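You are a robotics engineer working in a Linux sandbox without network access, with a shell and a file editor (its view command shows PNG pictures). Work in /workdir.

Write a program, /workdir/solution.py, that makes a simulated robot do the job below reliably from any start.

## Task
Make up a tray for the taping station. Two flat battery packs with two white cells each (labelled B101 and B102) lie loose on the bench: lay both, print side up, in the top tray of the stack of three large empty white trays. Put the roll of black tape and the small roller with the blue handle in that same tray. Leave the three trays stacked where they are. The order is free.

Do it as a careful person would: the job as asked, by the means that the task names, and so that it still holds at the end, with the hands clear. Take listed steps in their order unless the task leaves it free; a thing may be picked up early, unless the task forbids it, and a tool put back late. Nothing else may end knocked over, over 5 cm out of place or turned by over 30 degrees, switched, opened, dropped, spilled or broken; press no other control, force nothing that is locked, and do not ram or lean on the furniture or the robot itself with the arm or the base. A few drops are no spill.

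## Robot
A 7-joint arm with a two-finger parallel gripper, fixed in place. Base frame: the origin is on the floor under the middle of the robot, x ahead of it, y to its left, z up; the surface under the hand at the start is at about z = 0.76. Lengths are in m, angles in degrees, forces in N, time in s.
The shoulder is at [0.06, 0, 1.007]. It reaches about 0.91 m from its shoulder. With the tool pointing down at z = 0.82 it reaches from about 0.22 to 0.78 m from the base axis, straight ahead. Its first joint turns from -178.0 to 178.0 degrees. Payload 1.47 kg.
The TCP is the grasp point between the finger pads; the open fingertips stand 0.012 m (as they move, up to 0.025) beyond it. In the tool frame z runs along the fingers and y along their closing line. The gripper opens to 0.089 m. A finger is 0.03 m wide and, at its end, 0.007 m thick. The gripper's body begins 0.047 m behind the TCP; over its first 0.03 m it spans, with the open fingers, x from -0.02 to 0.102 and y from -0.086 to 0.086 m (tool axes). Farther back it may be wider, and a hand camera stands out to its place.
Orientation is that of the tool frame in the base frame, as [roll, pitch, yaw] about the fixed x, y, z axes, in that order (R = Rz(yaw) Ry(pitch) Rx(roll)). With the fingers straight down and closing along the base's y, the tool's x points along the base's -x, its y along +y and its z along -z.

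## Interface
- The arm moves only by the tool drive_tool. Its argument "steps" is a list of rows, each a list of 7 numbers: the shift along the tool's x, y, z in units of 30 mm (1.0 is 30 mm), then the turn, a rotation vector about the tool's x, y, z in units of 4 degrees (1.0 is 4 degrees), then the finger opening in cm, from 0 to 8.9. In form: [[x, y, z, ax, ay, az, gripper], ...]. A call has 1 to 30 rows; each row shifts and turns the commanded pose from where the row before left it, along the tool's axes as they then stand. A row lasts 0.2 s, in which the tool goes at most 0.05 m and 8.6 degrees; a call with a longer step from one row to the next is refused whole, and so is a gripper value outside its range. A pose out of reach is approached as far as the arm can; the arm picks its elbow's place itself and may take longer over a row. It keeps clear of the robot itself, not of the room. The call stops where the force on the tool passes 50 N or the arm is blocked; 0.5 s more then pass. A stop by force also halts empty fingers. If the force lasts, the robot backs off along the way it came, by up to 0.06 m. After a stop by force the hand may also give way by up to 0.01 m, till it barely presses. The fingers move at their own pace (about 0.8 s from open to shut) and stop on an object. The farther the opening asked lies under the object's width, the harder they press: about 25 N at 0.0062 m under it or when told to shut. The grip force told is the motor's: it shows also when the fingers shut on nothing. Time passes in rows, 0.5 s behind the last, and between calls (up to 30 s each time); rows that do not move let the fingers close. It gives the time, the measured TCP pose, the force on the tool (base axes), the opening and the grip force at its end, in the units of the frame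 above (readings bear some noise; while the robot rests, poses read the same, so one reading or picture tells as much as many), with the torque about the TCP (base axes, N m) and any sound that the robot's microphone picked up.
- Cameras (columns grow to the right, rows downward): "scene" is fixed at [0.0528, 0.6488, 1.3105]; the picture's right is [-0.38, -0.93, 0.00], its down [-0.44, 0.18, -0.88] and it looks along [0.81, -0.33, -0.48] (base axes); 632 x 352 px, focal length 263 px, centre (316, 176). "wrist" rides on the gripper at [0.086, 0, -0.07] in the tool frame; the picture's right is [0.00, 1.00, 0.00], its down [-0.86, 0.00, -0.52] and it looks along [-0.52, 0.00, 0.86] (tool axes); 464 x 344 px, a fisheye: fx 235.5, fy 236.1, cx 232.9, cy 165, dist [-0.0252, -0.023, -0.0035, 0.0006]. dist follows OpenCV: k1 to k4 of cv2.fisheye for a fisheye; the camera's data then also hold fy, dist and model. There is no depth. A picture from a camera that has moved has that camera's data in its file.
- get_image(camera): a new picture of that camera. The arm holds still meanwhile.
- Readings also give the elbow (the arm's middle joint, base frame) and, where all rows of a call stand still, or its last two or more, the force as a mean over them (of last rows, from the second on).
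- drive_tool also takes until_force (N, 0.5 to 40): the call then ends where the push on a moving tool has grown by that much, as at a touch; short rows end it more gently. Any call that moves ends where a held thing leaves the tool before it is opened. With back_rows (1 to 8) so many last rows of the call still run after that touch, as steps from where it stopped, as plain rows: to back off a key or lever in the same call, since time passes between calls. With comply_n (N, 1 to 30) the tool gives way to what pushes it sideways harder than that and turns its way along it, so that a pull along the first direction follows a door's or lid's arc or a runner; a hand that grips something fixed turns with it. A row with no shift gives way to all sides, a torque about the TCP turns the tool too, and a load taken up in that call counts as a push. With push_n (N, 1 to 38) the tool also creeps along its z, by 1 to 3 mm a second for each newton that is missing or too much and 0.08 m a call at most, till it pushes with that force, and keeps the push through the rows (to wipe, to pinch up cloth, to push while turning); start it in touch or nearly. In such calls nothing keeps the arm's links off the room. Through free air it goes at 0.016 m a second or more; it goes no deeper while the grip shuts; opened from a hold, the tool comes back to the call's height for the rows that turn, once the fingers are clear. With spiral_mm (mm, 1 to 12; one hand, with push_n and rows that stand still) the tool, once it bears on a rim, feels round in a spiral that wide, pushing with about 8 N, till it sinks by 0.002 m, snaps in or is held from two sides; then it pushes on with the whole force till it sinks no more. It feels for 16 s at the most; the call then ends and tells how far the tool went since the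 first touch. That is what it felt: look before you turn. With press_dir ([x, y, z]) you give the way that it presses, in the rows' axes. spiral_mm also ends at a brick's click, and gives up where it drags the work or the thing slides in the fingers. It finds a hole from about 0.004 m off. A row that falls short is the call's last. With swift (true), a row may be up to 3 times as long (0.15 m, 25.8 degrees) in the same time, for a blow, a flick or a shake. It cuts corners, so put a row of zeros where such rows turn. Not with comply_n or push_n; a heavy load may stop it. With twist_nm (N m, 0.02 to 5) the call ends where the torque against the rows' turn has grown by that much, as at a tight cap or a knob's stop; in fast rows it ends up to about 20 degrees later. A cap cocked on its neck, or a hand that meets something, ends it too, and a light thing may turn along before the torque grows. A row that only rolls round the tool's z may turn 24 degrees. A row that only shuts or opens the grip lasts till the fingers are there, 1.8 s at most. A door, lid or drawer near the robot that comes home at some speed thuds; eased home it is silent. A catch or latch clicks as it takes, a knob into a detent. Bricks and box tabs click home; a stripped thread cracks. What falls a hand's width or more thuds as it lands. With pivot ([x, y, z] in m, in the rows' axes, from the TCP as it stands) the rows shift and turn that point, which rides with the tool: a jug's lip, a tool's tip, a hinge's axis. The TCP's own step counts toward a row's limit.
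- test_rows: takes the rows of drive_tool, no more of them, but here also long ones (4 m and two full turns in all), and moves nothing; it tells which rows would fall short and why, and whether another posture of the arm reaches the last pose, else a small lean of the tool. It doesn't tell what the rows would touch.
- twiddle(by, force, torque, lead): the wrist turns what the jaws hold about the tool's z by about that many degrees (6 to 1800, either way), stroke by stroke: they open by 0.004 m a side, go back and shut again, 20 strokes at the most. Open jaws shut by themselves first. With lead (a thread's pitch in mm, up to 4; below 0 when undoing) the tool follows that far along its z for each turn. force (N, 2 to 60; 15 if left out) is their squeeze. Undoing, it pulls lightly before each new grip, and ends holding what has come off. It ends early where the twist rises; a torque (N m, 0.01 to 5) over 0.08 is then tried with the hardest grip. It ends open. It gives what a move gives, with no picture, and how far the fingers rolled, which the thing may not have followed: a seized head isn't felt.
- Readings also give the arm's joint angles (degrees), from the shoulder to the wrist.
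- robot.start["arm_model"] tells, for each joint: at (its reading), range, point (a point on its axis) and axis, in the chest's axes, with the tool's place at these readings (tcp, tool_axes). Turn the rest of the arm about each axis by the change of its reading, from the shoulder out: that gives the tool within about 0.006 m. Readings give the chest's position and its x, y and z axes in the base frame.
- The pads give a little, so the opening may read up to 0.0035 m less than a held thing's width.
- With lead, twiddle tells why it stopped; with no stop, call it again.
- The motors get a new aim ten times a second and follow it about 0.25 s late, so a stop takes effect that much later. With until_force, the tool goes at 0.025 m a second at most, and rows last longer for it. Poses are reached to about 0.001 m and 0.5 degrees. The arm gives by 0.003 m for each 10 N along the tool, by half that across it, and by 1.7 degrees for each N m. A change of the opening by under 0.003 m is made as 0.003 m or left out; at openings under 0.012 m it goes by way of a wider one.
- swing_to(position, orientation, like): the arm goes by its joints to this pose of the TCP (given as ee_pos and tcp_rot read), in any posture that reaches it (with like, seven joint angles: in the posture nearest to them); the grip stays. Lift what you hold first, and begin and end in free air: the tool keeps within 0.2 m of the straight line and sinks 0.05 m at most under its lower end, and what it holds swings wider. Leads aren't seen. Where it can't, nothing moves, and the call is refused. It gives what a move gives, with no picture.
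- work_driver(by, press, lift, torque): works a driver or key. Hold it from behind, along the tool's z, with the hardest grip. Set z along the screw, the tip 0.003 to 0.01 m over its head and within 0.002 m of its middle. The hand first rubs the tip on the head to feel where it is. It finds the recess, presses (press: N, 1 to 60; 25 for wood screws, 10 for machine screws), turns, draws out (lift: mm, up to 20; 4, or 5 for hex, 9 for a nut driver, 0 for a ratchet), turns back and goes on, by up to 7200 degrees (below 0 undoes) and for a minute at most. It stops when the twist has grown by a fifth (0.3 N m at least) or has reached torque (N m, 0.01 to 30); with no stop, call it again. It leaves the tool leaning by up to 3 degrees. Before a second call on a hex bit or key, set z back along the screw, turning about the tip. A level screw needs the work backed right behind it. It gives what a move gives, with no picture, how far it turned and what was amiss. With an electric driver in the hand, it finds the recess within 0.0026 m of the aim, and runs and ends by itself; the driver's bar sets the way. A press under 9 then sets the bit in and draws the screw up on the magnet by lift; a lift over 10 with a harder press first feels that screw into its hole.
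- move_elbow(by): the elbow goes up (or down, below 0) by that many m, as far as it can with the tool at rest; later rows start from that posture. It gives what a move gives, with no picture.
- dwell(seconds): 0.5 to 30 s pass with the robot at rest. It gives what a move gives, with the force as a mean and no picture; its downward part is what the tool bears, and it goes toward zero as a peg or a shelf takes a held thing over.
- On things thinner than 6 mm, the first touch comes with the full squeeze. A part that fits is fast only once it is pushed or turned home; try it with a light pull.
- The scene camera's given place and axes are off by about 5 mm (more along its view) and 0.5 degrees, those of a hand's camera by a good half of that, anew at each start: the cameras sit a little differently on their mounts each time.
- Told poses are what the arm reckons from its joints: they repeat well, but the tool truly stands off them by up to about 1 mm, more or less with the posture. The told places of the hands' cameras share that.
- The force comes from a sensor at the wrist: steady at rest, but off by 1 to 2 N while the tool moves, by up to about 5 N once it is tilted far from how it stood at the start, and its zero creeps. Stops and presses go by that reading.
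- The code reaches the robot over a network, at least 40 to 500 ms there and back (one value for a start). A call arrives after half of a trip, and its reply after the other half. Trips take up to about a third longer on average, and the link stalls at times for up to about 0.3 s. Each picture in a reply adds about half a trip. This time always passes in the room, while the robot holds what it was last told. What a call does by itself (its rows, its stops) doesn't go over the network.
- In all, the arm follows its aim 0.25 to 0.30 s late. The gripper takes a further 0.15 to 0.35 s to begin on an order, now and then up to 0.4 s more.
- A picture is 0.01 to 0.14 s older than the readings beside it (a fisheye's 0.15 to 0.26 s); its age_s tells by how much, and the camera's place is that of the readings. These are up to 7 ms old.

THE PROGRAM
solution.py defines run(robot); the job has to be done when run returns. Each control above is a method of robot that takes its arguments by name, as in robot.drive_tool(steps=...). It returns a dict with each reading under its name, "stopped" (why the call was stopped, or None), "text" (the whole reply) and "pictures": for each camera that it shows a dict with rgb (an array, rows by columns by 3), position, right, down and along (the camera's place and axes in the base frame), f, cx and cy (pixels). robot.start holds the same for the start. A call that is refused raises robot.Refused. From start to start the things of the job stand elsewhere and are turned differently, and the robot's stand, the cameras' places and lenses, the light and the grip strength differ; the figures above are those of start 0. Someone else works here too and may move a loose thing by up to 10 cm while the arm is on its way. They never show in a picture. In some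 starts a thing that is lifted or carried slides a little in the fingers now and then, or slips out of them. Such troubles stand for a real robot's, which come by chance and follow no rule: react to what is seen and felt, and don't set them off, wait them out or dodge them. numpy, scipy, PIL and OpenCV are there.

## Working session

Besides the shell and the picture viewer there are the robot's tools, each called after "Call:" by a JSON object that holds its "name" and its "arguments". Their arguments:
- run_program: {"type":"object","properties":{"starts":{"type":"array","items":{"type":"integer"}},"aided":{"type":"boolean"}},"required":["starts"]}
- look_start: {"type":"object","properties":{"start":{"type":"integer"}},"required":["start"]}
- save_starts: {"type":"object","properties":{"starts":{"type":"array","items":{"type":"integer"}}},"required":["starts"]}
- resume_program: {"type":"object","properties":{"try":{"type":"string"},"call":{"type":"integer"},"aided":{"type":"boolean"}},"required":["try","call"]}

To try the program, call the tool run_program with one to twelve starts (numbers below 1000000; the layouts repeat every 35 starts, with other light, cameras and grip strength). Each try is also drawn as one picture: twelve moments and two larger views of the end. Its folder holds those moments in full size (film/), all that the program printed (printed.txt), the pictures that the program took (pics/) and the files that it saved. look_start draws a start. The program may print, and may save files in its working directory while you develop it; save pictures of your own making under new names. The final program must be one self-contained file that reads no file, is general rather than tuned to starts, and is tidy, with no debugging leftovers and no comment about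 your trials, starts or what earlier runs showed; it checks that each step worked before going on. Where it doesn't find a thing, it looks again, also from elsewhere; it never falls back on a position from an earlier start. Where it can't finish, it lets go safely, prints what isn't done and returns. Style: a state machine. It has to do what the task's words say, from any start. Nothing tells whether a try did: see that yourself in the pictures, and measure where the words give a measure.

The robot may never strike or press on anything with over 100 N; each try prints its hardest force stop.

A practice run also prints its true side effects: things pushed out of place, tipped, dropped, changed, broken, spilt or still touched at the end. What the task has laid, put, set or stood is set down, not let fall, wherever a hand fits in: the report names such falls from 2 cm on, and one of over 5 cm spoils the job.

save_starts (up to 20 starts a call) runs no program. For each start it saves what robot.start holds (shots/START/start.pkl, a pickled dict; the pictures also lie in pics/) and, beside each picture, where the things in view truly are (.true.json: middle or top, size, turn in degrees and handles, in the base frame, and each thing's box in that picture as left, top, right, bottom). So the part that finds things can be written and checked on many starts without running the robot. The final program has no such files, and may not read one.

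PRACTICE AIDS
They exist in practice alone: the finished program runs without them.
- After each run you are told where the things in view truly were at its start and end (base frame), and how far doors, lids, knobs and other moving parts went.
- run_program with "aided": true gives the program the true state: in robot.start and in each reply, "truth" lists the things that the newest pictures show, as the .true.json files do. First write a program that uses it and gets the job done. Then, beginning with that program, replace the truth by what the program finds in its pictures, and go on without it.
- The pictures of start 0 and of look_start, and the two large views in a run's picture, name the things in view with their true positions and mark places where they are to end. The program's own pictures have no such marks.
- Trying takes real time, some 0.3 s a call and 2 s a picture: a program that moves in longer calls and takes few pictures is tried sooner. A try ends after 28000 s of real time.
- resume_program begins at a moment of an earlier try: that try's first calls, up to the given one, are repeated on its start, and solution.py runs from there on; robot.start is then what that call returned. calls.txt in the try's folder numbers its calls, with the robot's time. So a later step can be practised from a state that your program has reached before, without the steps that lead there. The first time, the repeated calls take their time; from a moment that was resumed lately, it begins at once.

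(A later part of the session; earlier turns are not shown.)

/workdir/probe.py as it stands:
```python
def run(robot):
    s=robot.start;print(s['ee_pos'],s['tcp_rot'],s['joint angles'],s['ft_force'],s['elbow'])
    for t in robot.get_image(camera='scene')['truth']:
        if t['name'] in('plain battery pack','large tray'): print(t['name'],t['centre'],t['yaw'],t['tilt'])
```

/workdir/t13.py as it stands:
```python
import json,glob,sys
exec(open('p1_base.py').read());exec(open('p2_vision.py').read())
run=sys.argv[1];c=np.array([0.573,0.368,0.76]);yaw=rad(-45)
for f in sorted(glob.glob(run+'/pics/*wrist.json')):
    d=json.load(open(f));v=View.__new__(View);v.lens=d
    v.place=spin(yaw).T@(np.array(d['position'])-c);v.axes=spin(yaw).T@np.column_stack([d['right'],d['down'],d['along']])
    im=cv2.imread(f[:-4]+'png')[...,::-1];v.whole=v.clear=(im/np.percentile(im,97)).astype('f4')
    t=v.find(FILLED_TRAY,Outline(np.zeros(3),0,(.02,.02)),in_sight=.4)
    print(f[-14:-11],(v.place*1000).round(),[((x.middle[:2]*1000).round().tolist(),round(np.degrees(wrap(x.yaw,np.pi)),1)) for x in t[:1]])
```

Call:
{"name": "run_program", "arguments": {"starts": [129,130,131,132,133,134,135,136,137,138,139,158]}}

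```text
start 129: the program ran to its end; ended at 507 s after 259 calls; force stops 0; side effects: none; picture: runs/042_start129/film.png
truly, at the start (base frame, m): plain battery pack middle [0.598, 0.363, 0.763], turned -20.0 degrees; large tray middle [0.715, -0.095, 0.794], turned -90.0 degrees; plain battery pack middle [0.619, -0.437, 0.763], turned -128.0 degrees; insulating tape middle [0.541, 0.195, 0.769], turned -151.0 degrees; tape roller middle [0.588, -0.282, 0.769], turned -12.0 degrees; large battery tray middle [0.715, -0.095, 0.781], turned -90.0 degrees; large battery tray middle [0.715, -0.095, 0.768], turned -90.0 degrees; roller wheel middle [0.652, -0.295, 0.772], turned to -0.0 degrees (shut 0.0, open 360.0); tape strip middle [0.732, -0.272, 0.761], turned -89.0 degrees; tape strip middle [0.75, -0.271, 0.761], turned -89.0 degrees
truly, at the end (base frame, m): plain battery pack middle [0.662, -0.073, 0.792], turned 90.0 degrees; large tray middle [0.715, -0.095, 0.794], turned -90.0 degrees; plain battery pack middle [0.849, -0.072, 0.792], turned 90.0 degrees; insulating tape middle [0.762, -0.053, 0.798], turned -173.0 degrees; tape roller middle [0.805, -0.195, 0.798], turned 0.0 degrees; laid tape strip middle [0.622, -0.021, 0.795], turned 90.0 degrees; lead of pack b one zero two middle [0.599, 0.001, 0.791], turned to -1.2 degrees (shut 0.0, open 90.0); large battery tray middle [0.715, -0.095, 0.781], turned -90.0 degrees; large battery tray middle [0.715, -0.095, 0.768], turned -90.0 degrees; lead of pack b one zero one middle [0.786, 0.002, 0.791], turned to -1.2 degrees (shut 0.0, open 90.0); laid tape strip middle [0.809, -0.02, 0.795], turned 90.0 degrees; tape strip middle [0.732, -0.272, 0.761], turned -89.0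 degrees; roller wheel middle [0.87, -0.196, 0.801], turned to -0.7 degrees (shut 0.0, open 360.0); tape strip middle [0.75, -0.271, 0.761], turned -89.0 degrees; tape strip middle [0.768, -0.271, 0.761], turned -89.0 degrees; tape strip middle [0.786, -0.27, 0.761], turned -89.0 degrees
truly, parts that move: roller wheel turns from 0 (shut) to 360 (open) degrees: -0 at the start, -0.9 to -0 on the way, -0.7 at the end; lead of pack b one zero one turns from 0 (shut) to 90 (open) degrees: -0.9 at the start, -2.7 to -0.8 on the way, -1.2 at the end; left margin of the tape sheet turns from 0 (shut) to 90 (open) degrees: -0 at the start, -0 to -0 on the way, -0 at the end; right margin of the tape sheet turns from 0 (shut) to 90 (open) degrees: -0 at the start, -0 to -0 on the way, -0 at the end; lead of pack b one zero two turns from 0 (shut) to 90 (open) degrees: -0.9 at the start, -3.1 to -0.9 on the way, -1.2 at the end; lead of pack b one zero seven turns from 0 (shut) to 90 (open) degrees: -0.4 at the start, -0.4 to -0.4 on the way, -0.4 at the end; left margin of the part-used tape sheet turns from 0 (shut) to 90 (open) degrees: -0 at the start, -0 to -0 on the way, -0 at the end
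The tray is made up.

start 130: the program ran to its end; ended at 439 s after 201 calls; force stops 0; side effects: none; picture: runs/042_start130/film.png
truly, at the start (base frame, m): plain battery pack middle [0.402, 0.545, 0.763], turned -56.0 degrees; large tray middle [0.515, 0.105, 0.794], turned -90.0 degrees; plain battery pack middle [0.383, -0.478, 0.763], turned 23.0 degrees; insulating tape middle [0.45, 0.343, 0.769], turned -2.0 degrees; tape roller middle [0.458, -0.302, 0.769], turned 59.0 degrees; roller wheel middle [0.492, -0.247, 0.772], turned to 0.0 degrees (shut 0.0, open 360.0); tape strip middle [0.534, -0.142, 0.761], turned -89.0 degrees; tape strip middle [0.552, -0.142, 0.761], turned -89.0 degrees; tape strip middle [0.57, -0.141, 0.761], turned -89.0 degrees; lead of pack b one zero one middle [0.426, -0.391, 0.762], turned to -0.9 degrees (shut 0.0, open 90.0); tape strip middle [0.588, -0.141, 0.761], turned -89.0 degrees; tape strip middle [0.532, -0.072, 0.761], turned -89.0 degrees; laid tape strip middle [0.415, -0.421, 0.766], turned 23.0 degrees; tape strip middle [0.606, -0.14, 0.761], turned -89.0 degrees; tape strip middle [0.55, -0.071, 0.761], turned -89.0 degrees; tape strip middle [0.624, -0.14, 0.761], turned -89.0 degrees
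truly, at the end (base frame, m): plain battery pack middle [0.463, 0.127, 0.792], turned 90.0 degrees; large tray middle [0.515, 0.105, 0.794], turned -90.0 degrees; plain battery pack middle [0.65, 0.128, 0.792], turned 90.0 degrees; insulating tape middle [0.562, 0.076, 0.798], turned -43.0 degrees; tape roller middle [0.606, 0.005, 0.798], turned 0.0 degrees; laid tape strip middle [0.423, 0.179, 0.795], turned 90.0 degrees; lead of pack b one zero two middle [0.4, 0.201, 0.791], turned to -0.4 degrees (shut 0.0, open 90.0); large battery tray middle [0.515, 0.105, 0.781], turned -90.0 degrees; large battery tray middle [0.515, 0.105, 0.768], turned -90.0 degrees; lead of pack b one zero one middle [0.587, 0.202, 0.791], turned to -1.2 degrees (shut 0.0, open 90.0); laid tape strip middle [0.611, 0.18, 0.795], turned 90.0 degrees; tape strip middle [0.532, -0.072, 0.761], turned -89.0 degrees; roller wheel middle [0.671, 0.005, 0.802], turned to 1.1 degrees (shut 0.0, open 360.0); tape strip middle [0.55, -0.071, 0.761], turned -89.0 degrees; tape strip middle [0.568, -0.071, 0.761], turned -89.0 degrees; tape strip middle [0.586, -0.07, 0.761], turned -89.0 degrees
truly, parts that move: roller wheel turns from 0 (shut) to 360 (open) degrees: 0 at the start, 0 to 1.1 on the way, 1.1 at the end; lead of pack b one zero one turns from 0 (shut) to 90 (open) degrees: -0.9 at the start, -2.8 to -0.9 on the way, -1.2 at the end; right margin of the tape sheet turns from 0 (shut) to 90 (open) degrees: -0 at the start, -0 to -0 on the way, -0 at the end; probe clamp lever turns from -3 (shut) to 80 (open) degrees: 80 at the start, 80 to 80 on the way, 80 at the end; tester mode dial turns from 0 (shut) to 90 (open) degrees: 0 at the start, 0 to 0 on the way, 0 at the end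; lead of pack b one zero two turns from 0 (shut) to 90 (open) degrees: -0.9 at the start, -3.1 to -0.4 on the way, -0.4 at the end; lead of pack b one zero seven turns from 0 (shut) to 90 (open) degrees: -0.4 at the start, -0.4 to -0.4 on the way, -0.4 at the end; left margin of the part-used tape sheet turns from 0 (shut) to 90 (open) degrees: -0 at the start, -0 to -0 on the way, -0 at the end
The tray is made up.

start 131: the program ran to its end; ended at 389 s after 186 calls; force stops 0; side effects: none; picture: runs/042_start131/film.png
truly, at the start (base frame, m): plain battery pack middle [0.569, 0.295, 0.763], turned 179.0 degrees; large tray middle [0.715, -0.095, 0.794], turned -90.0 degrees; plain battery pack middle [0.528, -0.408, 0.763], turned 127.0 degrees; insulating tape middle [0.528, 0.189, 0.769], turned 28.0 degrees; tape roller middle [0.689, -0.339, 0.769], turned -100.0 degrees; lead of pack b one zero one middle [0.433, -0.386, 0.762], turned to -0.9 degrees (shut 0.0, open 90.0); laid tape strip middle [0.465, -0.39, 0.766], turned 127.0 degrees; roller wheel middle [0.678, -0.403, 0.772], turned to -0.0 degrees (shut 0.0, open 360.0)
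truly, at the end (base frame, m): plain battery pack middle [0.663, -0.073, 0.792], turned 90.0 degrees; large tray middle [0.715, -0.095, 0.794], turned -90.0 degrees; plain battery pack middle [0.85, -0.071, 0.792], turned 90.0 degrees; insulating tape middle [0.762, -0.052, 0.798], turned 6.0 degrees; tape roller middle [0.806, -0.195, 0.798], turned 0.0 degrees; laid tape strip middle [0.623, -0.021, 0.795], turned 90.0 degrees; lead of pack b one zero two middle [0.6, 0.001, 0.791], turned to -1.2 degrees (shut 0.0, open 90.0); large battery tray middle [0.715, -0.095, 0.781], turned -90.0 degrees; large battery tray middle [0.715, -0.095, 0.768], turned -90.0 degrees; lead of pack b one zero one middle [0.787, 0.003, 0.791], turned to -1.2 degrees (shut 0.0, open 90.0); laid tape strip middle [0.811, -0.019, 0.795], turned 90.0 degrees; tape strip middle [0.732, -0.272, 0.761], turned -89.0 degrees; roller wheel middle [0.871, -0.195, 0.801], turned to -1.5 degrees (shut 0.0, open 360.0); tape strip middle [0.75, -0.271, 0.761], turned -89.0 degrees; tape strip middle [0.768, -0.271, 0.761], turned -89.0 degrees; tape strip middle [0.786, -0.27, 0.761], turned -89.0 degrees
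truly, parts that move: lead of pack b one zero one turns from 0 (shut) to 90 (open) degrees: -0.9 at the start, -2.5 to -0.9 on the way, -1.2 at the end; roller wheel turns from 0 (shut) to 360 (open) degrees: -0 at the start, -1.5 to 3.1 on the way, -1.5 at the end; lead of pack b one zero two turns from 0 (shut) to 90 (open) degrees: -0.9 at the start, -3 to -0.9 on the way, -1.2 at the end; right margin of the tape sheet turns from 0 (shut) to 90 (open) degrees: -0 at the start, -0 to -0 on the way, -0 at the end; probe clamp lever turns from -3 (shut) to 80 (open) degrees: 80 at the start, 80 to 80 on the way, 80 at the end; lead of pack b one zero seven turns from 0 (shut) to 90 (open) degrees: -0.4 at the start, -0.4 to -0.4 on the way, -0.4 at the end; left margin of the part-used tape sheet turns from 0 (shut) to 90 (open) degrees: -0 at the start, -0 to -0 on the way, -0 at the end
The tray is made up.

start 132: the program ran to its end; ended at 480 s after 215 calls; force stops 0; side effects: none; picture: runs/042_start132/film.png
truly, at the start (base frame, m): plain battery pack middle [0.581, 0.348, 0.763], turned 129.0 degrees; large tray middle [0.715, -0.095, 0.794], turned -90.0 degrees; plain battery pack middle [0.628, -0.535, 0.763], turned -82.0 degrees; insulating tape middle [0.494, 0.134, 0.769], turned -114.0 degrees; tape roller middle [0.629, -0.327, 0.769], turned 91.0 degrees; roller wheel middle [0.628, -0.262, 0.772], turned to -0.0 degrees (shut 0.0, open 360.0)
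truly, at the end (base frame, m): plain battery pack middle [0.662, -0.071, 0.792], turned 90.0 degrees; large tray middle [0.715, -0.095, 0.794], turned -90.0 degrees; plain battery pack middle [0.848, -0.071, 0.792], turned 90.0 degrees; insulating tape middle [0.758, -0.051, 0.798], turned -132.0 degrees; tape roller middle [0.806, -0.193, 0.798], turned -180.0 degrees; laid tape strip middle [0.623, -0.019, 0.795], turned 90.0 degrees; lead of pack b one zero two middle [0.599, 0.003, 0.791], turned to -1.2 degrees (shut 0.0, open 90.0); large battery tray middle [0.715, -0.095, 0.781], turned -90.0 degrees; roller wheel middle [0.741, -0.193, 0.802], turned to -1.5 degrees (shut 0.0, open 360.0); large battery tray middle [0.715, -0.095, 0.768], turned -90.0 degrees; lead of pack b one zero one middle [0.785, 0.003, 0.791], turned to -1.1 degrees (shut 0.0, open 90.0); laid tape strip middle [0.808, -0.019, 0.795], turned 90.0 degrees; tape strip middle [0.732, -0.272, 0.761], turned -89.0 degrees; tape strip middle [0.75, -0.271, 0.761], turned -89.0 degrees; tape strip middle [0.768, -0.271, 0.761], turned -89.0 degrees; tape strip middle [0.786, -0.27, 0.761], turned -89.0 degrees
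truly, parts that move: roller wheel turns from 0 (shut) to 360 (open) degrees: -0 at the start, -1.6 to 0.3 on the way, -1.5 at the end; lead of pack b one zero one turns from 0 (shut) to 90 (open) degrees: -0.9 at the start, -2 to -0.8 on the way, -1.1 at the end; right margin of the tape sheet turns from 0 (shut) to 90 (open) degrees: -0 at the start, -0 to -0 on the way, -0 at the end; probe clamp lever turns from -3 (shut) to 80 (open) degrees: 80 at the start, 80 to 80 on the way, 80 at the end; tester start button slides from 0 (shut) to 4 (open) mm: -0 at the start, -0 to -0 on the way, -0 at the end; emergency stop knob slides from 0 (shut) to 8 (open) mm: 0 at the start, 0 to 0 on the way, 0 at the end; ioniser rotor turns from 0 (shut) to 360 (open) degrees: 0 at the start, 0 to 0 on the way, 0 at the end; tester power switch turns from 0 (shut) to 90 (open) degrees: 0 at the start, 0 to 0 on the way, 0 at the end
The tray is made up.

start 133: the program ran to its end; ended at 544 s after 255 calls; force stops 0; side effects: none; picture: runs/042_start133/film.png
truly, at the start (base frame, m): plain battery pack middle [0.53, 0.26, 0.763], turned -90.0 degrees; large tray middle [0.715, -0.045, 0.794], turned -90.0 degrees; plain battery pack middle [0.566, -0.442, 0.763], turned -88.0 degrees; insulating tape middle [0.642, 0.28, 0.769], turned 147.0 degrees; tape roller middle [0.695, -0.411, 0.769], turned -71.0 degrees; laid tape strip middle [0.57, 0.208, 0.766], turned -90.0 degrees; lead of pack b one zero two middle [0.593, 0.186, 0.762], turned to -0.9 degrees (shut 0.0, open 90.0); large battery tray middle [0.715, -0.045, 0.781], turned -90.0 degrees; large battery tray middle [0.715, -0.045, 0.768], turned -90.0 degrees
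truly, at the end (base frame, m): plain battery pack middle [0.663, -0.022, 0.792], turned 90.0 degrees; large tray middle [0.716, -0.045, 0.794], turned -90.0 degrees; plain battery pack middle [0.85, -0.022, 0.792], turned 90.0 degrees; insulating tape middle [0.762, -0.002, 0.798], turned 121.0 degrees; tape roller middle [0.806, -0.144, 0.798], turned -1.0 degrees; laid tape strip middle [0.624, 0.03, 0.795], turned 90.0 degrees; lead of pack b one zero two middle [0.6, 0.052, 0.791], turned to -1.2 degrees (shut 0.0, open 90.0); large battery tray middle [0.715, -0.045, 0.781], turned -90.0 degrees; large battery tray middle [0.715, -0.045, 0.768], turned -90.0 degrees; lead of pack b one zero one middle [0.788, 0.053, 0.791], turned to -1.2 degrees (shut 0.0, open 90.0); laid tape strip middle [0.811, 0.03, 0.795], turned 90.0 degrees; tape strip middle [0.732, -0.222, 0.761], turned -89.0 degrees; roller wheel middle [0.871, -0.145, 0.801], turned to 6.6 degrees (shut 0.0, open 360.0); tape strip middle [0.75, -0.221, 0.761], turned -89.0 degrees; tape strip middle [0.768, -0.221, 0.761], turned -89.0 degrees; tape strip middle [0.786, -0.22, 0.761], turned -89.0 degrees
truly, parts that move: lead of pack b one zero two turns from 0 (shut) to 90 (open) degrees: -0.9 at the start, -2.8 to -0.8 on the way, -1.2 at the end; lead of pack b one zero one turns from 0 (shut) to 90 (open) degrees: -0.9 at the start, -2.7 to -0.8 on the way, -1.2 at the end; roller wheel turns from 0 (shut) to 360 (open) degrees: -0 at the start, -0 to 6.6 on the way, 6.6 at the end; right margin of the tape sheet turns from 0 (shut) to 90 (open) degrees: -0 at the start, -0 to -0 on the way, -0 at the end; probe clamp lever turns from -3 (shut) to 80 (open) degrees: 80 at the start, 80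 to 80 on the way, 80 at the end; lead of pack b one zero seven turns from 0 (shut) to 90 (open) degrees: -0.4 at the start, -0.4 to -0.4 on the way, -0.4 at the end; left margin of the part-used tape sheet turns from 0 (shut) to 90 (open) degrees: -0 at the start, -0 to -0 on the way, -0 at the end; emergency stop knob slides from 0 (shut) to 8 (open) mm: 0 at the start, 0 to 0 on the way, 0 at the end
SET_DOWN: it slipped out of the fingers
The tray is made up.

start 134: the program ran to its end; ended at 412 s after 227 calls; force stops 0; side effects: big tray was pushed out of place; picture: runs/042_start134/film.png
truly, at the start (base frame, m): plain battery pack middle [0.049, 0.627, 0.763], turned 143.0 degrees; large tray middle [0.431, 0.368, 0.794], turned -45.0 degrees; plain battery pack middle [0.54, 0.092, 0.763], turned 51.0 degrees; insulating tape middle [0.128, 0.397, 0.769], turned -65.0 degrees; tape roller middle [0.739, 0.045, 0.769], turned 147.0 degrees; laid tape strip middle [0.542, 0.157, 0.766], turned 51.0 degrees; lead of pack b one zero one middle [0.538, 0.189, 0.762], turned to -0.9 degrees (shut 0.0, open 90.0); roller wheel middle [0.684, 0.08, 0.772], turned to -0.0 degrees (shut 0.0, open 360.0); tape strip middle [0.619, 0.207, 0.761], turned -43.0 degrees; tape strip middle [0.568, 0.255, 0.761], turned -43.0 degrees; tape strip middle [0.632, 0.22, 0.761], turned -43.0 degrees; tape strip middle [0.581, 0.268, 0.761], turned -43.0 degrees; tape strip middle [0.644, 0.233, 0.761], turned -43.0 degrees; tape strip middle [0.593, 0.281, 0.761], turned -43.0 degrees; tape strip middle [0.657, 0.246, 0.761], turned -43.0 degrees; tape strip middle [0.605, 0.294, 0.761], turned -43.0 degrees
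truly, at the end (base frame, m): plain battery pack middle [0.413, 0.305, 0.796], turned 134.0 degrees; large tray middle [0.476, 0.338, 0.794], turned -38.0 degrees; plain battery pack middle [0.536, 0.461, 0.792], turned 142.0 degrees; insulating tape middle [0.5, 0.375, 0.798], turned -93.0 degrees; tape roller middle [0.606, 0.35, 0.798], turned -127.0 degrees; laid tape strip middle [0.348, 0.314, 0.795], turned 134.0 degrees; roller wheel middle [0.566, 0.298, 0.801], turned to 64.9 degrees (shut 0.0, open 360.0); large battery tray middle [0.476, 0.338, 0.781], turned -38.0 degrees; large battery tray middle [0.476, 0.338, 0.768], turned -38.0 degrees; lead of pack b one zero one middle [0.439, 0.457, 0.791], turned to -1.1 degrees (shut 0.0, open 90.0); laid tape strip middle [0.471, 0.461, 0.795], turned 142.0 degrees; tape strip middle [0.599, 0.231, 0.761], turned -39.0 degrees; tape strip middle [0.61, 0.245, 0.761], turned -39.0 degrees; tape strip middle [0.621, 0.259, 0.761], turned -39.0 degrees; tape strip middle [0.633, 0.274, 0.761], turned -39.0 degrees; tape strip middle [0.644, 0.288, 0.761], turned -39.0 degrees
truly, parts that move: lead of pack b one zero one turns from 0 (shut) to 90 (open) degrees: -0.9 at the start, -2.7 to -0.9 on the way, -1.1 at the end; roller wheel turns from 0 (shut) to 360 (open) degrees: -0 at the start, -0.8 to 64.9 on the way, 64.9 at the end; right margin of the tape sheet turns from 0 (shut) to 90 (open) degrees: -0 at the start, -0 to -0 on the way, -0 at the end; probe clamp lever turns from -3 (shut) to 80 (open) degrees: 80 at the start, 80 to 80 on the way, 80 at the end; left margin of the tape sheet turns from 0 (shut) to 90 (open) degrees: -0 at the start, -0 to -0 on the way, -0 at the end; lead of pack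 b one zero two turns from 0 (shut) to 90 (open) degrees: -0.9 at the start, -3.1 to 4.2 on the way, 4.2 at the end; lead of pack b one zero seven turns from 0 (shut) to 90 (open) degrees: -0.4 at the start, -0.4 to -0.4 on the way, -0.4 at the end; left margin of the part-used tape sheet turns from 0 (shut) to 90 (open) degrees: -0 at the start, -0 to -0 on the way, -0 at the end
SET_DOWN: it slipped out of the fingers
PICK_UP: the roller is no longer where it was seen
The tray is made up.

start 135: the program ran to its end; ended at 489 s after 256 calls; force stops 0; side effects: none; picture: runs/042_start135/film.png
truly, at the start (base frame, m): plain battery pack middle [0.499, 0.229, 0.763], turned 102.0 degrees; large tray middle [0.715, -0.045, 0.794], turned -90.0 degrees; plain battery pack middle [0.57, -0.388, 0.763], turned -85.0 degrees; insulating tape middle [0.644, 0.239, 0.769], turned 82.0 degrees; tape roller middle [0.656, -0.417, 0.769], turned 89.0 degrees; laid tape strip middle [0.614, -0.436, 0.766], turned -85.0 degrees; roller wheel middle [0.657, -0.352, 0.772], turned to 0.0 degrees (shut 0.0, open 360.0); tape strip middle [0.734, -0.292, 0.761], turned -89.0 degrees; tape strip middle [0.732, -0.222, 0.761], turned -89.0 degrees; tape strip middle [0.752, -0.292, 0.761], turned -89.0 degrees; tape strip middle [0.75, -0.221, 0.761], turned -89.0 degrees; tape strip middle [0.77, -0.291, 0.761], turned -89.0 degrees; tape strip middle [0.768, -0.221, 0.761], turned -89.0 degrees
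truly, at the end (base frame, m): plain battery pack middle [0.658, -0.021, 0.792], turned 90.0 degrees; large tray middle [0.715, -0.045, 0.794], turned -90.0 degrees; plain battery pack middle [0.844, -0.021, 0.792], turned 90.0 degrees; insulating tape middle [0.758, 0.001, 0.798], turned 59.0 degrees; tape roller middle [0.805, -0.144, 0.798], turned -180.0 degrees; laid tape strip middle [0.618, 0.031, 0.795], turned 90.0 degrees; large battery tray middle [0.715, -0.045, 0.781], turned -90.0 degrees; roller wheel middle [0.74, -0.145, 0.802], turned to 1.1 degrees (shut 0.0, open 360.0); large battery tray middle [0.715, -0.045, 0.768], turned -90.0 degrees; lead of pack b one zero one middle [0.782, 0.053, 0.791], turned to -1.2 degrees (shut 0.0, open 90.0); laid tape strip middle [0.805, 0.031, 0.795], turned 90.0 degrees; tape strip middle [0.732, -0.222, 0.761], turned -89.0 degrees; tape strip middle [0.75, -0.221, 0.761], turned -89.0 degrees; tape strip middle [0.768, -0.221, 0.761], turned -89.0 degrees; tape strip middle [0.786, -0.22, 0.761], turned -89.0 degrees; tape strip middle [0.804, -0.22, 0.761], turned -89.0 degrees
truly, parts that move: roller wheel turns from 0 (shut) to 360 (open) degrees: 0 at the start, -0.1 to 1.1 on the way, 1.1 at the end; lead of pack b one zero two turns from 0 (shut) to 90 (open) degrees: -0.9 at the start, -2.6 to -0.9 on the way, -1.2 at the end; lead of pack b one zero one turns from 0 (shut) to 90 (open) degrees: -1.1 at the start, -2.8 to 2.4 on the way, -1.2 at the end; right margin of the tape sheet turns from 0 (shut) to 90 (open) degrees: -0 at the start, -0 to -0 on the way, -0 at the end; probe clamp lever turns from -3 (shut) to 80 (open) degrees: 80 at the start, 80 to 80 on the way, 80 at the end; tester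 power switch turns from 0 (shut) to 90 (open) degrees: 0 at the start, 0 to 0 on the way, 0 at the end; emergency stop knob slides from 0 (shut) to 8 (open) mm: 0 at the start, 0 to 0 on the way, 0 at the end; lead of pack b one zero seven turns from 0 (shut) to 90 (open) degrees: -0.4 at the start, -0.4 to -0.4 on the way, -0.4 at the end
BRING_OVER: the pack has slid in the fingers
The tray is made up.

start 136: the program ran to its end; ended at 497 s after 240 calls; force stops 0; side effects: none; picture: runs/042_start136/film.png
truly, at the start (base frame, m): plain battery pack middle [0.621, 0.356, 0.763], turned -33.0 degrees; large tray middle [0.765, -0.095, 0.794], turned -90.0 degrees; plain battery pack middle [0.603, -0.584, 0.763], turned 159.0 degrees; insulating tape middle [0.673, 0.156, 0.769], turned 144.0 degrees; tape roller middle [0.594, -0.429, 0.769], turned -34.0 degrees; roller wheel middle [0.647, -0.466, 0.772], turned to -0.0 degrees (shut 0.0, open 360.0); large battery tray middle [0.765, -0.095, 0.781], turned -90.0 degrees
truly, at the end (base frame, m): plain battery pack middle [0.71, -0.071, 0.792], turned 90.0 degrees; large tray middle [0.765, -0.095, 0.794], turned -90.0 degrees; plain battery pack middle [0.895, -0.073, 0.792], turned 90.0 degrees; insulating tape middle [0.808, -0.052, 0.798], turned 130.0 degrees; tape roller middle [0.855, -0.195, 0.798], turned 0.0 degrees; laid tape strip middle [0.67, -0.019, 0.795], turned 90.0 degrees; large battery tray middle [0.765, -0.095, 0.781], turned -90.0 degrees; large battery tray middle [0.765, -0.095, 0.768], turned -90.0 degrees; lead of pack b one zero one middle [0.832, 0.001, 0.791], turned to -1.2 degrees (shut 0.0, open 90.0); laid tape strip middle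 [0.855, -0.021, 0.795], turned 90.0 degrees; tape strip middle [0.782, -0.272, 0.761], turned -89.0 degrees; roller wheel middle [0.92, -0.195, 0.802], turned to 0.2 degrees (shut 0.0, open 360.0); tape strip middle [0.8, -0.271, 0.761], turned -89.0 degrees; tape strip middle [0.818, -0.271, 0.761], turned -89.0 degrees; tape strip middle [0.836, -0.27, 0.761], turned -89.0 degrees; tape strip middle [0.854, -0.27, 0.761], turned -89.0 degrees
truly, parts that move: roller wheel turns from 0 (shut) to 360 (open) degrees: -0 at the start, -0.3 to 2.7 on the way, 0.2 at the end; lead of pack b one zero one turns from 0 (shut) to 90 (open) degrees: -0.9 at the start, -2.9 to -0.9 on the way, -1.2 at the end; right margin of the tape sheet turns from 0 (shut) to 90 (open) degrees: -0 at the start, -0 to -0 on the way, -0 at the end; left margin of the tape sheet turns from 0 (shut) to 90 (open) degrees: -0 at the start, -0 to -0 on the way, -0 at the end; probe clamp lever turns from -3 (shut) to 80 (open) degrees: 80 at the start, 80 to 80 on the way, 80 at the end; ioniser rotor turns from 0 (shut) to 360 (open) degrees: 0 at the start, 0 to 0 on the way, 0 at the end; tester power switch turns from 0 (shut) to 90 (open) degrees: 0 at the start, 0 to 0 on the way, 0 at the end; lead of pack b one zero two turns from 0 (shut) to 90 (open) degrees: -0.9 at the start, -3.2 to -0.7 on the way, -1.2 at the end
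The tray is made up.

start 137: the program ran to its end; ended at 423 s after 207 calls; force stops 0; side effects: none; picture: runs/042_start137/film.png
truly, at the start (base frame, m): plain battery pack middle [0.56, 0.363, 0.763], turned 153.0 degrees; large tray middle [0.715, -0.095, 0.794], turned -90.0 degrees; plain battery pack middle [0.611, -0.582, 0.763], turned -172.0 degrees; insulating tape middle [0.555, 0.149, 0.769], turned 124.0 degrees; tape roller middle [0.526, -0.375, 0.769], turned -129.0 degrees; roller wheel middle [0.485, -0.426, 0.772], turned to -0.0 degrees (shut 0.0, open 360.0); tape strip middle [0.732, -0.272, 0.761], turned -89.0 degrees; tape strip middle [0.734, -0.342, 0.761], turned -89.0 degrees
truly, at the end (base frame, m): plain battery pack middle [0.66, -0.072, 0.792], turned 90.0 degrees; large tray middle [0.715, -0.095, 0.794], turned -90.0 degrees; plain battery pack middle [0.845, -0.072, 0.792], turned 90.0 degrees; insulating tape middle [0.757, -0.05, 0.798], turned 107.0 degrees; tape roller middle [0.804, -0.195, 0.798], turned -180.0 degrees; laid tape strip middle [0.621, -0.02, 0.795], turned 90.0 degrees; lead of pack b one zero two middle [0.598, 0.002, 0.791], turned to -1.2 degrees (shut 0.0, open 90.0); large battery tray middle [0.715, -0.095, 0.781], turned -90.0 degrees; roller wheel middle [0.739, -0.196, 0.802], turned to -1.3 degrees (shut 0.0, open 360.0); large battery tray middle [0.715, -0.095, 0.768], turned -90.0 degrees; lead of pack b one zero one middle [0.783, 0.002, 0.791], turned to -1.2 degrees (shut 0.0, open 90.0); laid tape strip middle [0.806, -0.02, 0.795], turned 90.0 degrees; tape strip middle [0.732, -0.272, 0.761], turned -89.0 degrees; tape strip middle [0.75, -0.271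, 0.761], turned -89.0 degrees; tape strip middle [0.768, -0.271, 0.761], turned -89.0 degrees; tape strip middle [0.786, -0.27, 0.761], turned -89.0 degrees
truly, parts that move: roller wheel turns from 0 (shut) to 360 (open) degrees: -0 at the start, -1.4 to 0.1 on the way, -1.3 at the end; lead of pack b one zero one turns from 0 (shut) to 90 (open) degrees: -0.9 at the start, -2.6 to -0.9 on the way, -1.2 at the end; right margin of the tape sheet turns from 0 (shut) to 90 (open) degrees: -0 at the start, -0 to -0 on the way, -0 at the end; left margin of the tape sheet turns from 0 (shut) to 90 (open) degrees: -0 at the start, -0 to -0 on the way, -0 at the end; probe clamp lever turns from -3 (shut) to 80 (open) degrees: 80 at the start, 80 to 80 on the way, 80 at the end; tester start button slides from 0 (shut) to 4 (open) mm: -0 at the start, -0 to -0 on the way, -0 at the end; lead of pack b one zero two turns from 0 (shut) to 90 (open) degrees: -0.9 at the start, -3.1 to -0.9 on the way, -1.2 at the end; lead of pack b one zero seven turns from 0 (shut) to 90 (open) degrees: -0.4 at the start, -0.4 to -0.4 on the way, -0.4 at the end
The tray is made up.

start 138: the program ran to its end; ended at 636 s after 284 calls; force stops 0; side effects: none; picture: runs/042_start138/film.png
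truly, at the start (base frame, m): plain battery pack middle [0.035, 0.581, 0.763], turned -31.0 degrees; large tray middle [0.431, 0.439, 0.794], turned -45.0 degrees; plain battery pack middle [0.72, -0.01, 0.763], turned -48.0 degrees; insulating tape middle [0.07, 0.73, 0.769], turned -5.0 degrees; tape roller middle [0.612, 0.233, 0.769], turned -45.0 degrees; roller wheel middle [0.658, 0.187, 0.772], turned to -0.0 degrees (shut 0.0, open 360.0); tape strip middle [0.619, 0.277, 0.761], turned -43.0 degrees; tape strip middle [0.568, 0.326, 0.761], turned -43.0 degrees; tape strip middle [0.632, 0.29, 0.761], turned -43.0 degrees; tape strip middle [0.581, 0.339, 0.761], turned -43.0 degrees; tape strip middle [0.644, 0.303, 0.761], turned -43.0 degrees; tape strip middle [0.593, 0.352, 0.761], turned -43.0 degrees; tape strip middle [0.657, 0.316, 0.761], turned -43.0 degrees; tape strip middle [0.605, 0.365, 0.761], turned -43.0 degrees; tape strip middle [0.669, 0.33, 0.761], turned -43.0 degrees; tape sheet middle [0.643, 0.354, 0.76], turned -43.0 degrees
truly, at the end (base frame, m): plain battery pack middle [0.377, 0.418, 0.792], turned 135.0 degrees; large tray middle [0.431, 0.439, 0.794], turned -45.0 degrees; plain battery pack middle [0.507, 0.551, 0.792], turned 135.0 degrees; insulating tape middle [0.479, 0.455, 0.798], turned -49.0 degrees; tape roller middle [0.567, 0.436, 0.798], turned 44.0 degrees; laid tape strip middle [0.312, 0.426, 0.795], turned 135.0 degrees; lead of pack b one zero two middle [0.28, 0.426, 0.791], turned to -1.2 degrees (shut 0.0, open 90.0); large battery tray middle [0.431, 0.439, 0.781], turned -45.0 degrees; large battery tray middle [0.431, 0.439, 0.768], turned -45.0 degrees; lead of pack b one zero one middle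 [0.41, 0.559, 0.791], turned to -1.1 degrees (shut 0.0, open 90.0); laid tape strip middle [0.442, 0.56, 0.795], turned 135.0 degrees; tape strip middle [0.568, 0.326, 0.761], turned -43.0 degrees; tape strip middle [0.581, 0.339, 0.761], turned -43.0 degrees; roller wheel middle [0.614, 0.481, 0.802], turned to 1.0 degrees (shut 0.0, open 360.0); tape strip middle [0.593, 0.352, 0.761], turned -43.0 degrees; tape strip middle [0.605, 0.365, 0.761], turned -43.0 degrees
truly, parts that move: roller wheel turns from 0 (shut) to 360 (open) degrees: -0 at the start, -0 to 1.1 on the way, 1 at the end; lead of pack b one zero one turns from 0 (shut) to 90 (open) degrees: -0.9 at the start, -2.7 to -0.8 on the way, -1.1 at the end; right margin of the tape sheet turns from 0 (shut) to 90 (open) degrees: -0 at the start, -0 to -0 on the way, -0 at the end; left margin of the tape sheet turns from 0 (shut) to 90 (open) degrees: -0 at the start, -0 to -0 on the way, -0 at the end; probe clamp lever turns from -3 (shut) to 80 (open) degrees: 80 at the start, 80 to 80 on the way, 80 at the end; lead of pack b one zero two turns from 0 (shut) to 90 (open) degrees: -0.9 at the start, -3.2 to -0.8 on the way, -1.2 at the end; lead of pack b one zero seven turns from 0 (shut) to 90 (open) degrees: -0.4 at the start, -0.4 to -0.4 on the way, -0.4 at the end; left margin of the part-used tape sheet turns from 0 (shut) to 90 (open) degrees: -0 at the start, -0 to -0 on the way, -0 at the end
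The tray is made up.

start 139: the program ran to its end; ended at 463 s after 238 calls; force stops 0; side effects: none; picture: runs/042_start139/film.png
truly, at the start (base frame, m): plain battery pack middle [0.627, 0.343, 0.763], turned -39.0 degrees; large tray middle [0.765, -0.095, 0.794], turned -90.0 degrees; plain battery pack middle [0.586, -0.531, 0.763], turned 52.0 degrees; insulating tape middle [0.528, 0.17, 0.769], turned -71.0 degrees; tape roller middle [0.675, -0.286, 0.769], turned -9.0 degrees; large battery tray middle [0.765, -0.095, 0.781], turned -90.0 degrees; large battery tray middle [0.765, -0.095, 0.768], turned -90.0 degrees
truly, at the end (base frame, m): plain battery pack middle [0.708, -0.069, 0.792], turned 90.0 degrees; large tray middle [0.765, -0.095, 0.794], turned -90.0 degrees; plain battery pack middle [0.895, -0.071, 0.792], turned 90.0 degrees; insulating tape middle [0.806, -0.05, 0.798], turned -91.0 degrees; tape roller middle [0.853, -0.194, 0.798], turned 0.0 degrees; laid tape strip middle [0.669, -0.017, 0.795], turned 90.0 degrees; lead of pack b one zero two middle [0.645, 0.005, 0.791], turned to -1.2 degrees (shut 0.0, open 90.0); large battery tray middle [0.765, -0.095, 0.781], turned -90.0 degrees; large battery tray middle [0.765, -0.095, 0.768], turned -90.0 degrees; lead of pack b one zero one middle [0.833, 0.003, 0.791], turned to -1.2 degrees (shut 0.0, open 90.0); laid tape strip middle [0.856, -0.019, 0.795], turned 90.0 degrees; tape strip middle [0.782, -0.272, 0.761], turned -89.0 degrees; roller wheel middle [0.918, -0.194, 0.802], turned to -158.1 degrees (shut 0.0, open 360.0); tape strip middle [0.8, -0.271, 0.761], turned -89.0 degrees; tape strip middle [0.818, -0.271, 0.761],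 turned -89.0 degrees; tape strip middle [0.836, -0.27, 0.761], turned -89.0 degrees
truly, parts that move: roller wheel turns from 0 (shut) to 360 (open) degrees: -0 at the start, -159.6 to -0 on the way, -158.1 at the end; right margin of the tape sheet turns from 0 (shut) to 90 (open) degrees: -0 at the start, -0 to -0 on the way, -0 at the end; lead of pack b one zero one turns from 0 (shut) to 90 (open) degrees: -0.9 at the start, -2.6 to -0.9 on the way, -1.2 at the end; left margin of the tape sheet turns from 0 (shut) to 90 (open) degrees: -0 at the start, -0 to -0 on the way, -0 at the end; probe clamp lever turns from -3 (shut) to 80 (open) degrees: 80 at the start, 80 to 80 on the way, 80 at the end; lead of pack b one zero two turns from 0 (shut) to 90 (open) degrees: -0.9 at the start, -3.2 to -0.8 on the way, -1.2 at the end; lead of pack b one zero seven turns from 0 (shut) to 90 (open) degrees: -0.4 at the start, -0.4 to -0.4 on the way, -0.4 at the end; left margin of the part-used tape sheet turns from 0 (shut) to 90 (open) degrees: -0 at the start, -0 to -0 on the way, -0 at the end
PICK_UP: the fingers came down on something
The tray is made up.

start 158: the program ran to its end; ended at 374 s after 188 calls; force stops 0; side effects: none; picture: runs/042_start158/film.png
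truly, at the start (base frame, m): plain battery pack middle [0.212, 0.566, 0.763], turned 45.0 degrees; large tray middle [0.573, 0.368, 0.794], turned -45.0 degrees; plain battery pack middle [0.797, -0.104, 0.763], turned 178.0 degrees; insulating tape middle [0.272, 0.422, 0.769], turned -178.0 degrees; tape roller middle [0.863, 0.044, 0.769], turned 147.0 degrees; laid tape strip middle [0.743, -0.141, 0.766], turned 178.0 degrees
truly, at the end (base frame, m): plain battery pack middle [0.519, 0.346, 0.792], turned 135.0 degrees; large tray middle [0.573, 0.368, 0.794], turned -45.0 degrees; plain battery pack middle [0.653, 0.479, 0.792], turned 135.0 degrees; insulating tape middle [0.577, 0.429, 0.798], turned 164.0 degrees; tape roller middle [0.71, 0.361, 0.798], turned -135.0 degrees; laid tape strip middle [0.455, 0.355, 0.795], turned 135.0 degrees; lead of pack b one zero two middle [0.423, 0.355, 0.791], turned to -1.2 degrees (shut 0.0, open 90.0); large battery tray middle [0.573, 0.368, 0.781], turned -45.0 degrees; roller wheel middle [0.664, 0.315, 0.802], turned to 1.6 degrees (shut 0.0, open 360.0); large battery tray middle [0.573, 0.368, 0.768], turned -45.0 degrees; lead of pack b one zero one middle [0.556, 0.487, 0.791], turned to -1.2 degrees (shut 0.0, open 90.0); laid tape strip middle [0.588, 0.488, 0.795], turned 135.0 degrees; tape strip middle [0.71, 0.255, 0.761], turned -43.0 degrees; tape strip middle [0.722, 0.268, 0.761], turned -43.0 degrees; tape strip middle [0.734, 0.281, 0.761], turned -43.0 degrees; tape strip middle [0.747, 0.294, 0.761], turned -43.0 degrees
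truly, parts that move: roller wheel turns from 0 (shut) to 360 (open) degrees: -0 at the start, -0 to 1.6 on the way, 1.6 at the end; right margin of the tape sheet turns from 0 (shut) to 90 (open) degrees: -0 at the start, -0 to -0 on the way, -0 at the end; lead of pack b one zero one turns from 0 (shut) to 90 (open) degrees: -0.9 at the start, -2.7 to -0.9 on the way, -1.2 at the end; probe clamp lever turns from -3 (shut) to 80 (open) degrees: 80 at the start, 80 to 80 on the way, 80 at the end; tester start button slides from 0 (shut) to 4 (open) mm: -0 at the start, -0 to -0 on the way, -0 at the end; lead of pack b one zero two turns from 0 (shut) to 90 (open) degrees: -0.9 at the start, -3.2 to -0.9 on the way, -1.2 at the end; lead of pack b one zero seven turns from 0 (shut) to 90 (open) degrees: -0.4 at the start, -0.4 to -0.4 on the way, -0.4 at the end; left margin of the part-used tape sheet turns from 0 (shut) to 90 (open) degrees: -0 at the start, -0 to -0 on the way, -0 at the end
The tray is made up.
```

```bash
cd /workdir && cp solution.py sol_v2.bak; sed -i 's/c=np.array(\[0.573,0.368,0.76\])/c=np.array([0.431,0.368,0.76])/; s/(.02,.02)/(.06,.06)/' t13.py; OMP_NUM_THREADS=1 python3 t13.py runs/042_start134 | sed 's/np.float64//' | tail -16; tail -42 runs/042_start134/calls.txt | awk '{printf "%s %s %s; ",$1,$2,substr($4,1,5)}'; python3 - <<'EOF'
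import cv2,numpy as np,glob
fs=sorted(glob.glob('runs/042_start134/pics/*_wrist.png'))
cv2.imwrite('v/a.png',np.hstack([cv2.imread(f) for f in fs[-3:]]))
EOF
```

```text
163 [-361. -132.  419.] []
165 [-238. -194.  239.] [([-7.0, -8.0], (0.3))]
169 [-285. -124.  163.] [([-6.0, -4.0], (-0.3))]
181 [  0. -45. 449.] [([-4.0, 1.0], (0.1))]
183 [-362. -133.  418.] []
185 [-455.  -86.  239.] []
189 [-357.   42.  164.] [([-8.0, -39.0], (-0.4))]
197 [-509. -107.  239.] []
200 [-544.   29.  180.] []
208 [-507. -137.  240.] []
211 [-506.   26.  161.] []
219 [-508. -248.  239.] []
226 [-595. -418.   92.] []
255 [ -1. -44. 450.] [([48.0, 10.0], (7.4))]
257 [-24. -50. 276.] [([50.0, 10.0], (7.2))]
266 [ 58. -35. 450.] [([48.0, 11.0], (7.2))]
185 332.3 drive; 186 334.2 swing; 187 336.1 swing; 188 337.7 swing; 189 337.8 test_; 190 339.2 drive; 191 339.2 get_i; 192 340.6 drive; 193 344.2 drive; 194 346.5 drive; 195 347.3 drive; 196 349.1 drive; 197 353.9 drive; 198 355.9 drive; 199 358.1 drive; 200 359.7 drive; 201 361.5 swing; 202 362.4 swing; 203 363.5 swing; 204 367.6 swing; 205 369.0 swing; 206 371.2 drive; 207 372.6 drive; 208 374.1 drive; 209 375.9 drive; 210 377.6 drive; 211 382.2 drive; 212 384.8 drive; 213 386.7 swing; 214 387.6 swing; 215 389.4 drive; 216 389.4 get_i; 217 391.8 swing; 218 391.9 get_i; 219 394.6 swing; 220 396.6 drive; 221 401.0 drive; 222 405.4 drive; 223 406.8 drive; 224 409.1 swing; 225 412.1 drive; 226 412.1 get_i; 
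```

View /workdir/v/a.png

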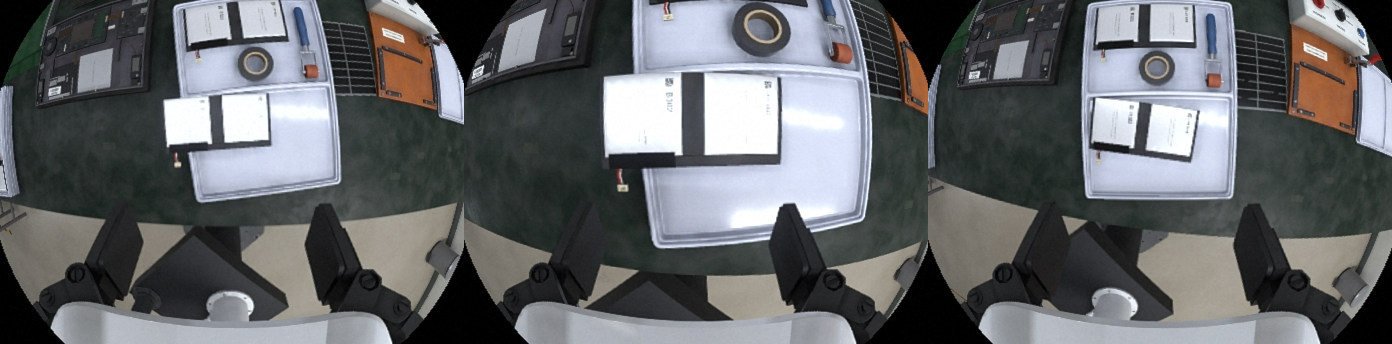

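```bash
cd /workdir && cp probe.py solution.py
```

```text
(no output)
```

Call:
{"name": "resume_program", "arguments": {"try": "runs/042_start134", "call": 203, "aided": true}}

```text
start 134: the program ran to its end; ended at 364 s after 1 calls; force stops 0; side effects: pack tipped; pack tape tipped; pack is still touched; picture: runs/043_start134/film.png
truly, at the start (base frame, m): plain battery pack middle [0.049, 0.627, 0.763], turned 143.0 degrees; large tray middle [0.431, 0.368, 0.794], turned -45.0 degrees; plain battery pack middle [0.54, 0.092, 0.763], turned 51.0 degrees; insulating tape middle [0.128, 0.397, 0.769], turned -65.0 degrees; tape roller middle [0.739, 0.045, 0.769], turned 147.0 degrees; laid tape strip middle [0.542, 0.157, 0.766], turned 51.0 degrees; lead of pack b one zero one middle [0.538, 0.189, 0.762], turned to -0.9 degrees (shut 0.0, open 90.0); roller wheel middle [0.684, 0.08, 0.772], turned to -0.0 degrees (shut 0.0, open 360.0); tape strip middle [0.619, 0.207, 0.761], turned -43.0 degrees; tape strip middle [0.568, 0.255, 0.761], turned -43.0 degrees; tape strip middle [0.632, 0.22, 0.761], turned -43.0 degrees; tape strip middle [0.581, 0.268, 0.761], turned -43.0 degrees; tape strip middle [0.644, 0.233, 0.761], turned -43.0 degrees; tape strip middle [0.593, 0.281, 0.761], turned -43.0 degrees; tape strip middle [0.657, 0.246, 0.761], turned -43.0 degrees; tape strip middle [0.605, 0.294, 0.761], turned -43.0 degrees
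truly, at the end (base frame, m): plain battery pack middle [0.26, 0.419, 0.871], turned 134.0 degrees; large tray middle [0.431, 0.368, 0.794], turned -45.0 degrees; plain battery pack middle [0.51, 0.48, 0.792], turned 135.0 degrees; insulating tape middle [0.462, 0.4, 0.798], turned -100.0 degrees; tape roller middle [0.567, 0.361, 0.798], turned -135.0 degrees; laid tape strip middle [0.206, 0.44, 0.901], turned 134.0 degrees; lead of pack b one zero two middle [0.177, 0.444, 0.915], turned to -2.9 degrees (shut 0.0, open 90.0); lead of pack b one zero one middle [0.413, 0.488, 0.791], turned to -1.2 degrees (shut 0.0, open 90.0); large battery tray middle [0.431, 0.368, 0.781], turned -45.0 degrees; large battery tray middle [0.431, 0.368, 0.768], turned -45.0 degrees; laid tape strip middle [0.445, 0.489, 0.795], turned 135.0 degrees; roller wheel middle [0.522, 0.315, 0.801], turned to 55.9 degrees (shut 0.0, open 360.0); carrier pad middle [0.292, 0.686, 0.771], turned -45.0 degrees; laptop base middle [0.292, 0.686, 0.788], turned -45.0 degrees; tape strip middle [0.568, 0.255, 0.761], turned -43.0 degrees; tape strip middle [0.581, 0.268, 0.761], turned -43.0 degrees
truly, parts that move: lead of pack b one zero one turns from 0 (shut) to 90 (open) degrees: -0.9 at the start, -2.7 to -0.9 on the way, -1.2 at the end; roller wheel turns from 0 (shut) to 360 (open) degrees: -0 at the start, -0.8 to 55.9 on the way, 55.9 at the end; probe clamp lever turns from -3 (shut) to 80 (open) degrees: 80 at the start, 80 to 80 on the way, 80 at the end; lead of pack b one zero two turns from 0 (shut) to 90 (open) degrees: -2.9 at the start, -2.9 to -2.9 on the way, -2.9 at the end
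[0.2377, 0.4008, 0.9042] [138.6, 1.9, 133.9] [-39.8, 39.4, 113.2, 152.1, -97.3, 50.4, 7.1] [2.1, 1.1, -1.9] [0.221, -0.072, 1.247]
plain battery pack [0.26, 0.419, 0.871] 134.0 49
large tray [0.431, 0.368, 0.794] -45.0 0
plain battery pack [0.51, 0.48, 0.792] 135.0 0
```

Call:
{"name": "resume_program", "arguments": {"try": "runs/042_start134", "call": 204, "aided": true}}

```text
start 134: the program ran to its end; ended at 368 s after 1 calls; force stops 0; side effects: pack tipped; pack tape tipped; big tray was pushed out of place; pack is still touched; picture: runs/044_start134/film.png
truly, at the start (base frame, m): plain battery pack middle [0.049, 0.627, 0.763], turned 143.0 degrees; large tray middle [0.431, 0.368, 0.794], turned -45.0 degrees; plain battery pack middle [0.54, 0.092, 0.763], turned 51.0 degrees; insulating tape middle [0.128, 0.397, 0.769], turned -65.0 degrees; tape roller middle [0.739, 0.045, 0.769], turned 147.0 degrees; laid tape strip middle [0.542, 0.157, 0.766], turned 51.0 degrees; lead of pack b one zero one middle [0.538, 0.189, 0.762], turned to -0.9 degrees (shut 0.0, open 90.0); roller wheel middle [0.684, 0.08, 0.772], turned to -0.0 degrees (shut 0.0, open 360.0); tape strip middle [0.619, 0.207, 0.761], turned -43.0 degrees; tape strip middle [0.568, 0.255, 0.761], turned -43.0 degrees; tape strip middle [0.632, 0.22, 0.761], turned -43.0 degrees; tape strip middle [0.581, 0.268, 0.761], turned -43.0 degrees; tape strip middle [0.644, 0.233, 0.761], turned -43.0 degrees; tape strip middle [0.593, 0.281, 0.761], turned -43.0 degrees; tape strip middle [0.657, 0.246, 0.761], turned -43.0 degrees; tape strip middle [0.605, 0.294, 0.761], turned -43.0 degrees
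truly, at the end (base frame, m): plain battery pack middle [0.314, 0.383, 0.878], turned 136.0 degrees; large tray middle [0.475, 0.337, 0.794], turned -38.0 degrees; plain battery pack middle [0.535, 0.46, 0.792], turned 142.0 degrees; insulating tape middle [0.499, 0.373, 0.798], turned -93.0 degrees; tape roller middle [0.607, 0.348, 0.798], turned -127.0 degrees; laid tape strip middle [0.263, 0.404, 0.914], turned 136.0 degrees; lead of pack b one zero two middle [0.236, 0.408, 0.931], turned to -2.8 degrees (shut 0.0, open 90.0); lead of pack b one zero one middle [0.438, 0.456, 0.791], turned to -1.1 degrees (shut 0.0, open 90.0); large battery tray middle [0.475, 0.337, 0.781], turned -38.0 degrees; laid tape strip middle [0.47, 0.461, 0.795], turned 142.0 degrees; large battery tray middle [0.475, 0.337, 0.768], turned -38.0 degrees; roller wheel middle [0.568, 0.296, 0.801], turned to 64.9 degrees (shut 0.0, open 360.0); carrier pad middle [0.292, 0.686, 0.771], turned -45.0 degrees; laptop base middle [0.292, 0.686, 0.788], turned -45.0 degrees; tape strip middle [0.655, 0.188, 0.761], turned -39.0 degrees; tape strip middle [0.667, 0.203, 0.761], turned -39.0 degrees
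truly, parts that move: lead of pack b one zero one turns from 0 (shut) to 90 (open) degrees: -0.9 at the start, -1.2 to -0.9 on the way, -1.1 at the end; roller wheel turns from 0 (shut) to 360 (open) degrees: -0 at the start, -0 to 64.9 on the way, 64.9 at the end; lead of pack b one zero two turns from 0 (shut) to 90 (open) degrees: -2.9 at the start, -2.9 to -2.8 on the way, -2.8 at the end
[0.2958, 0.3662, 0.9149] [145.3, 0.2, 135.0] [40.6, -17.4, 15.1, 158.2, -26.0, 5.0, -53.4] [1.1, 1.1, -1.8] [0.021, -0.015, 1.302]
plain battery pack [0.314, 0.383, 0.878] 136.0 56
large tray [0.475, 0.337, 0.794] -38.0 0
plain battery pack [0.535, 0.46, 0.792] 142.0 0
```

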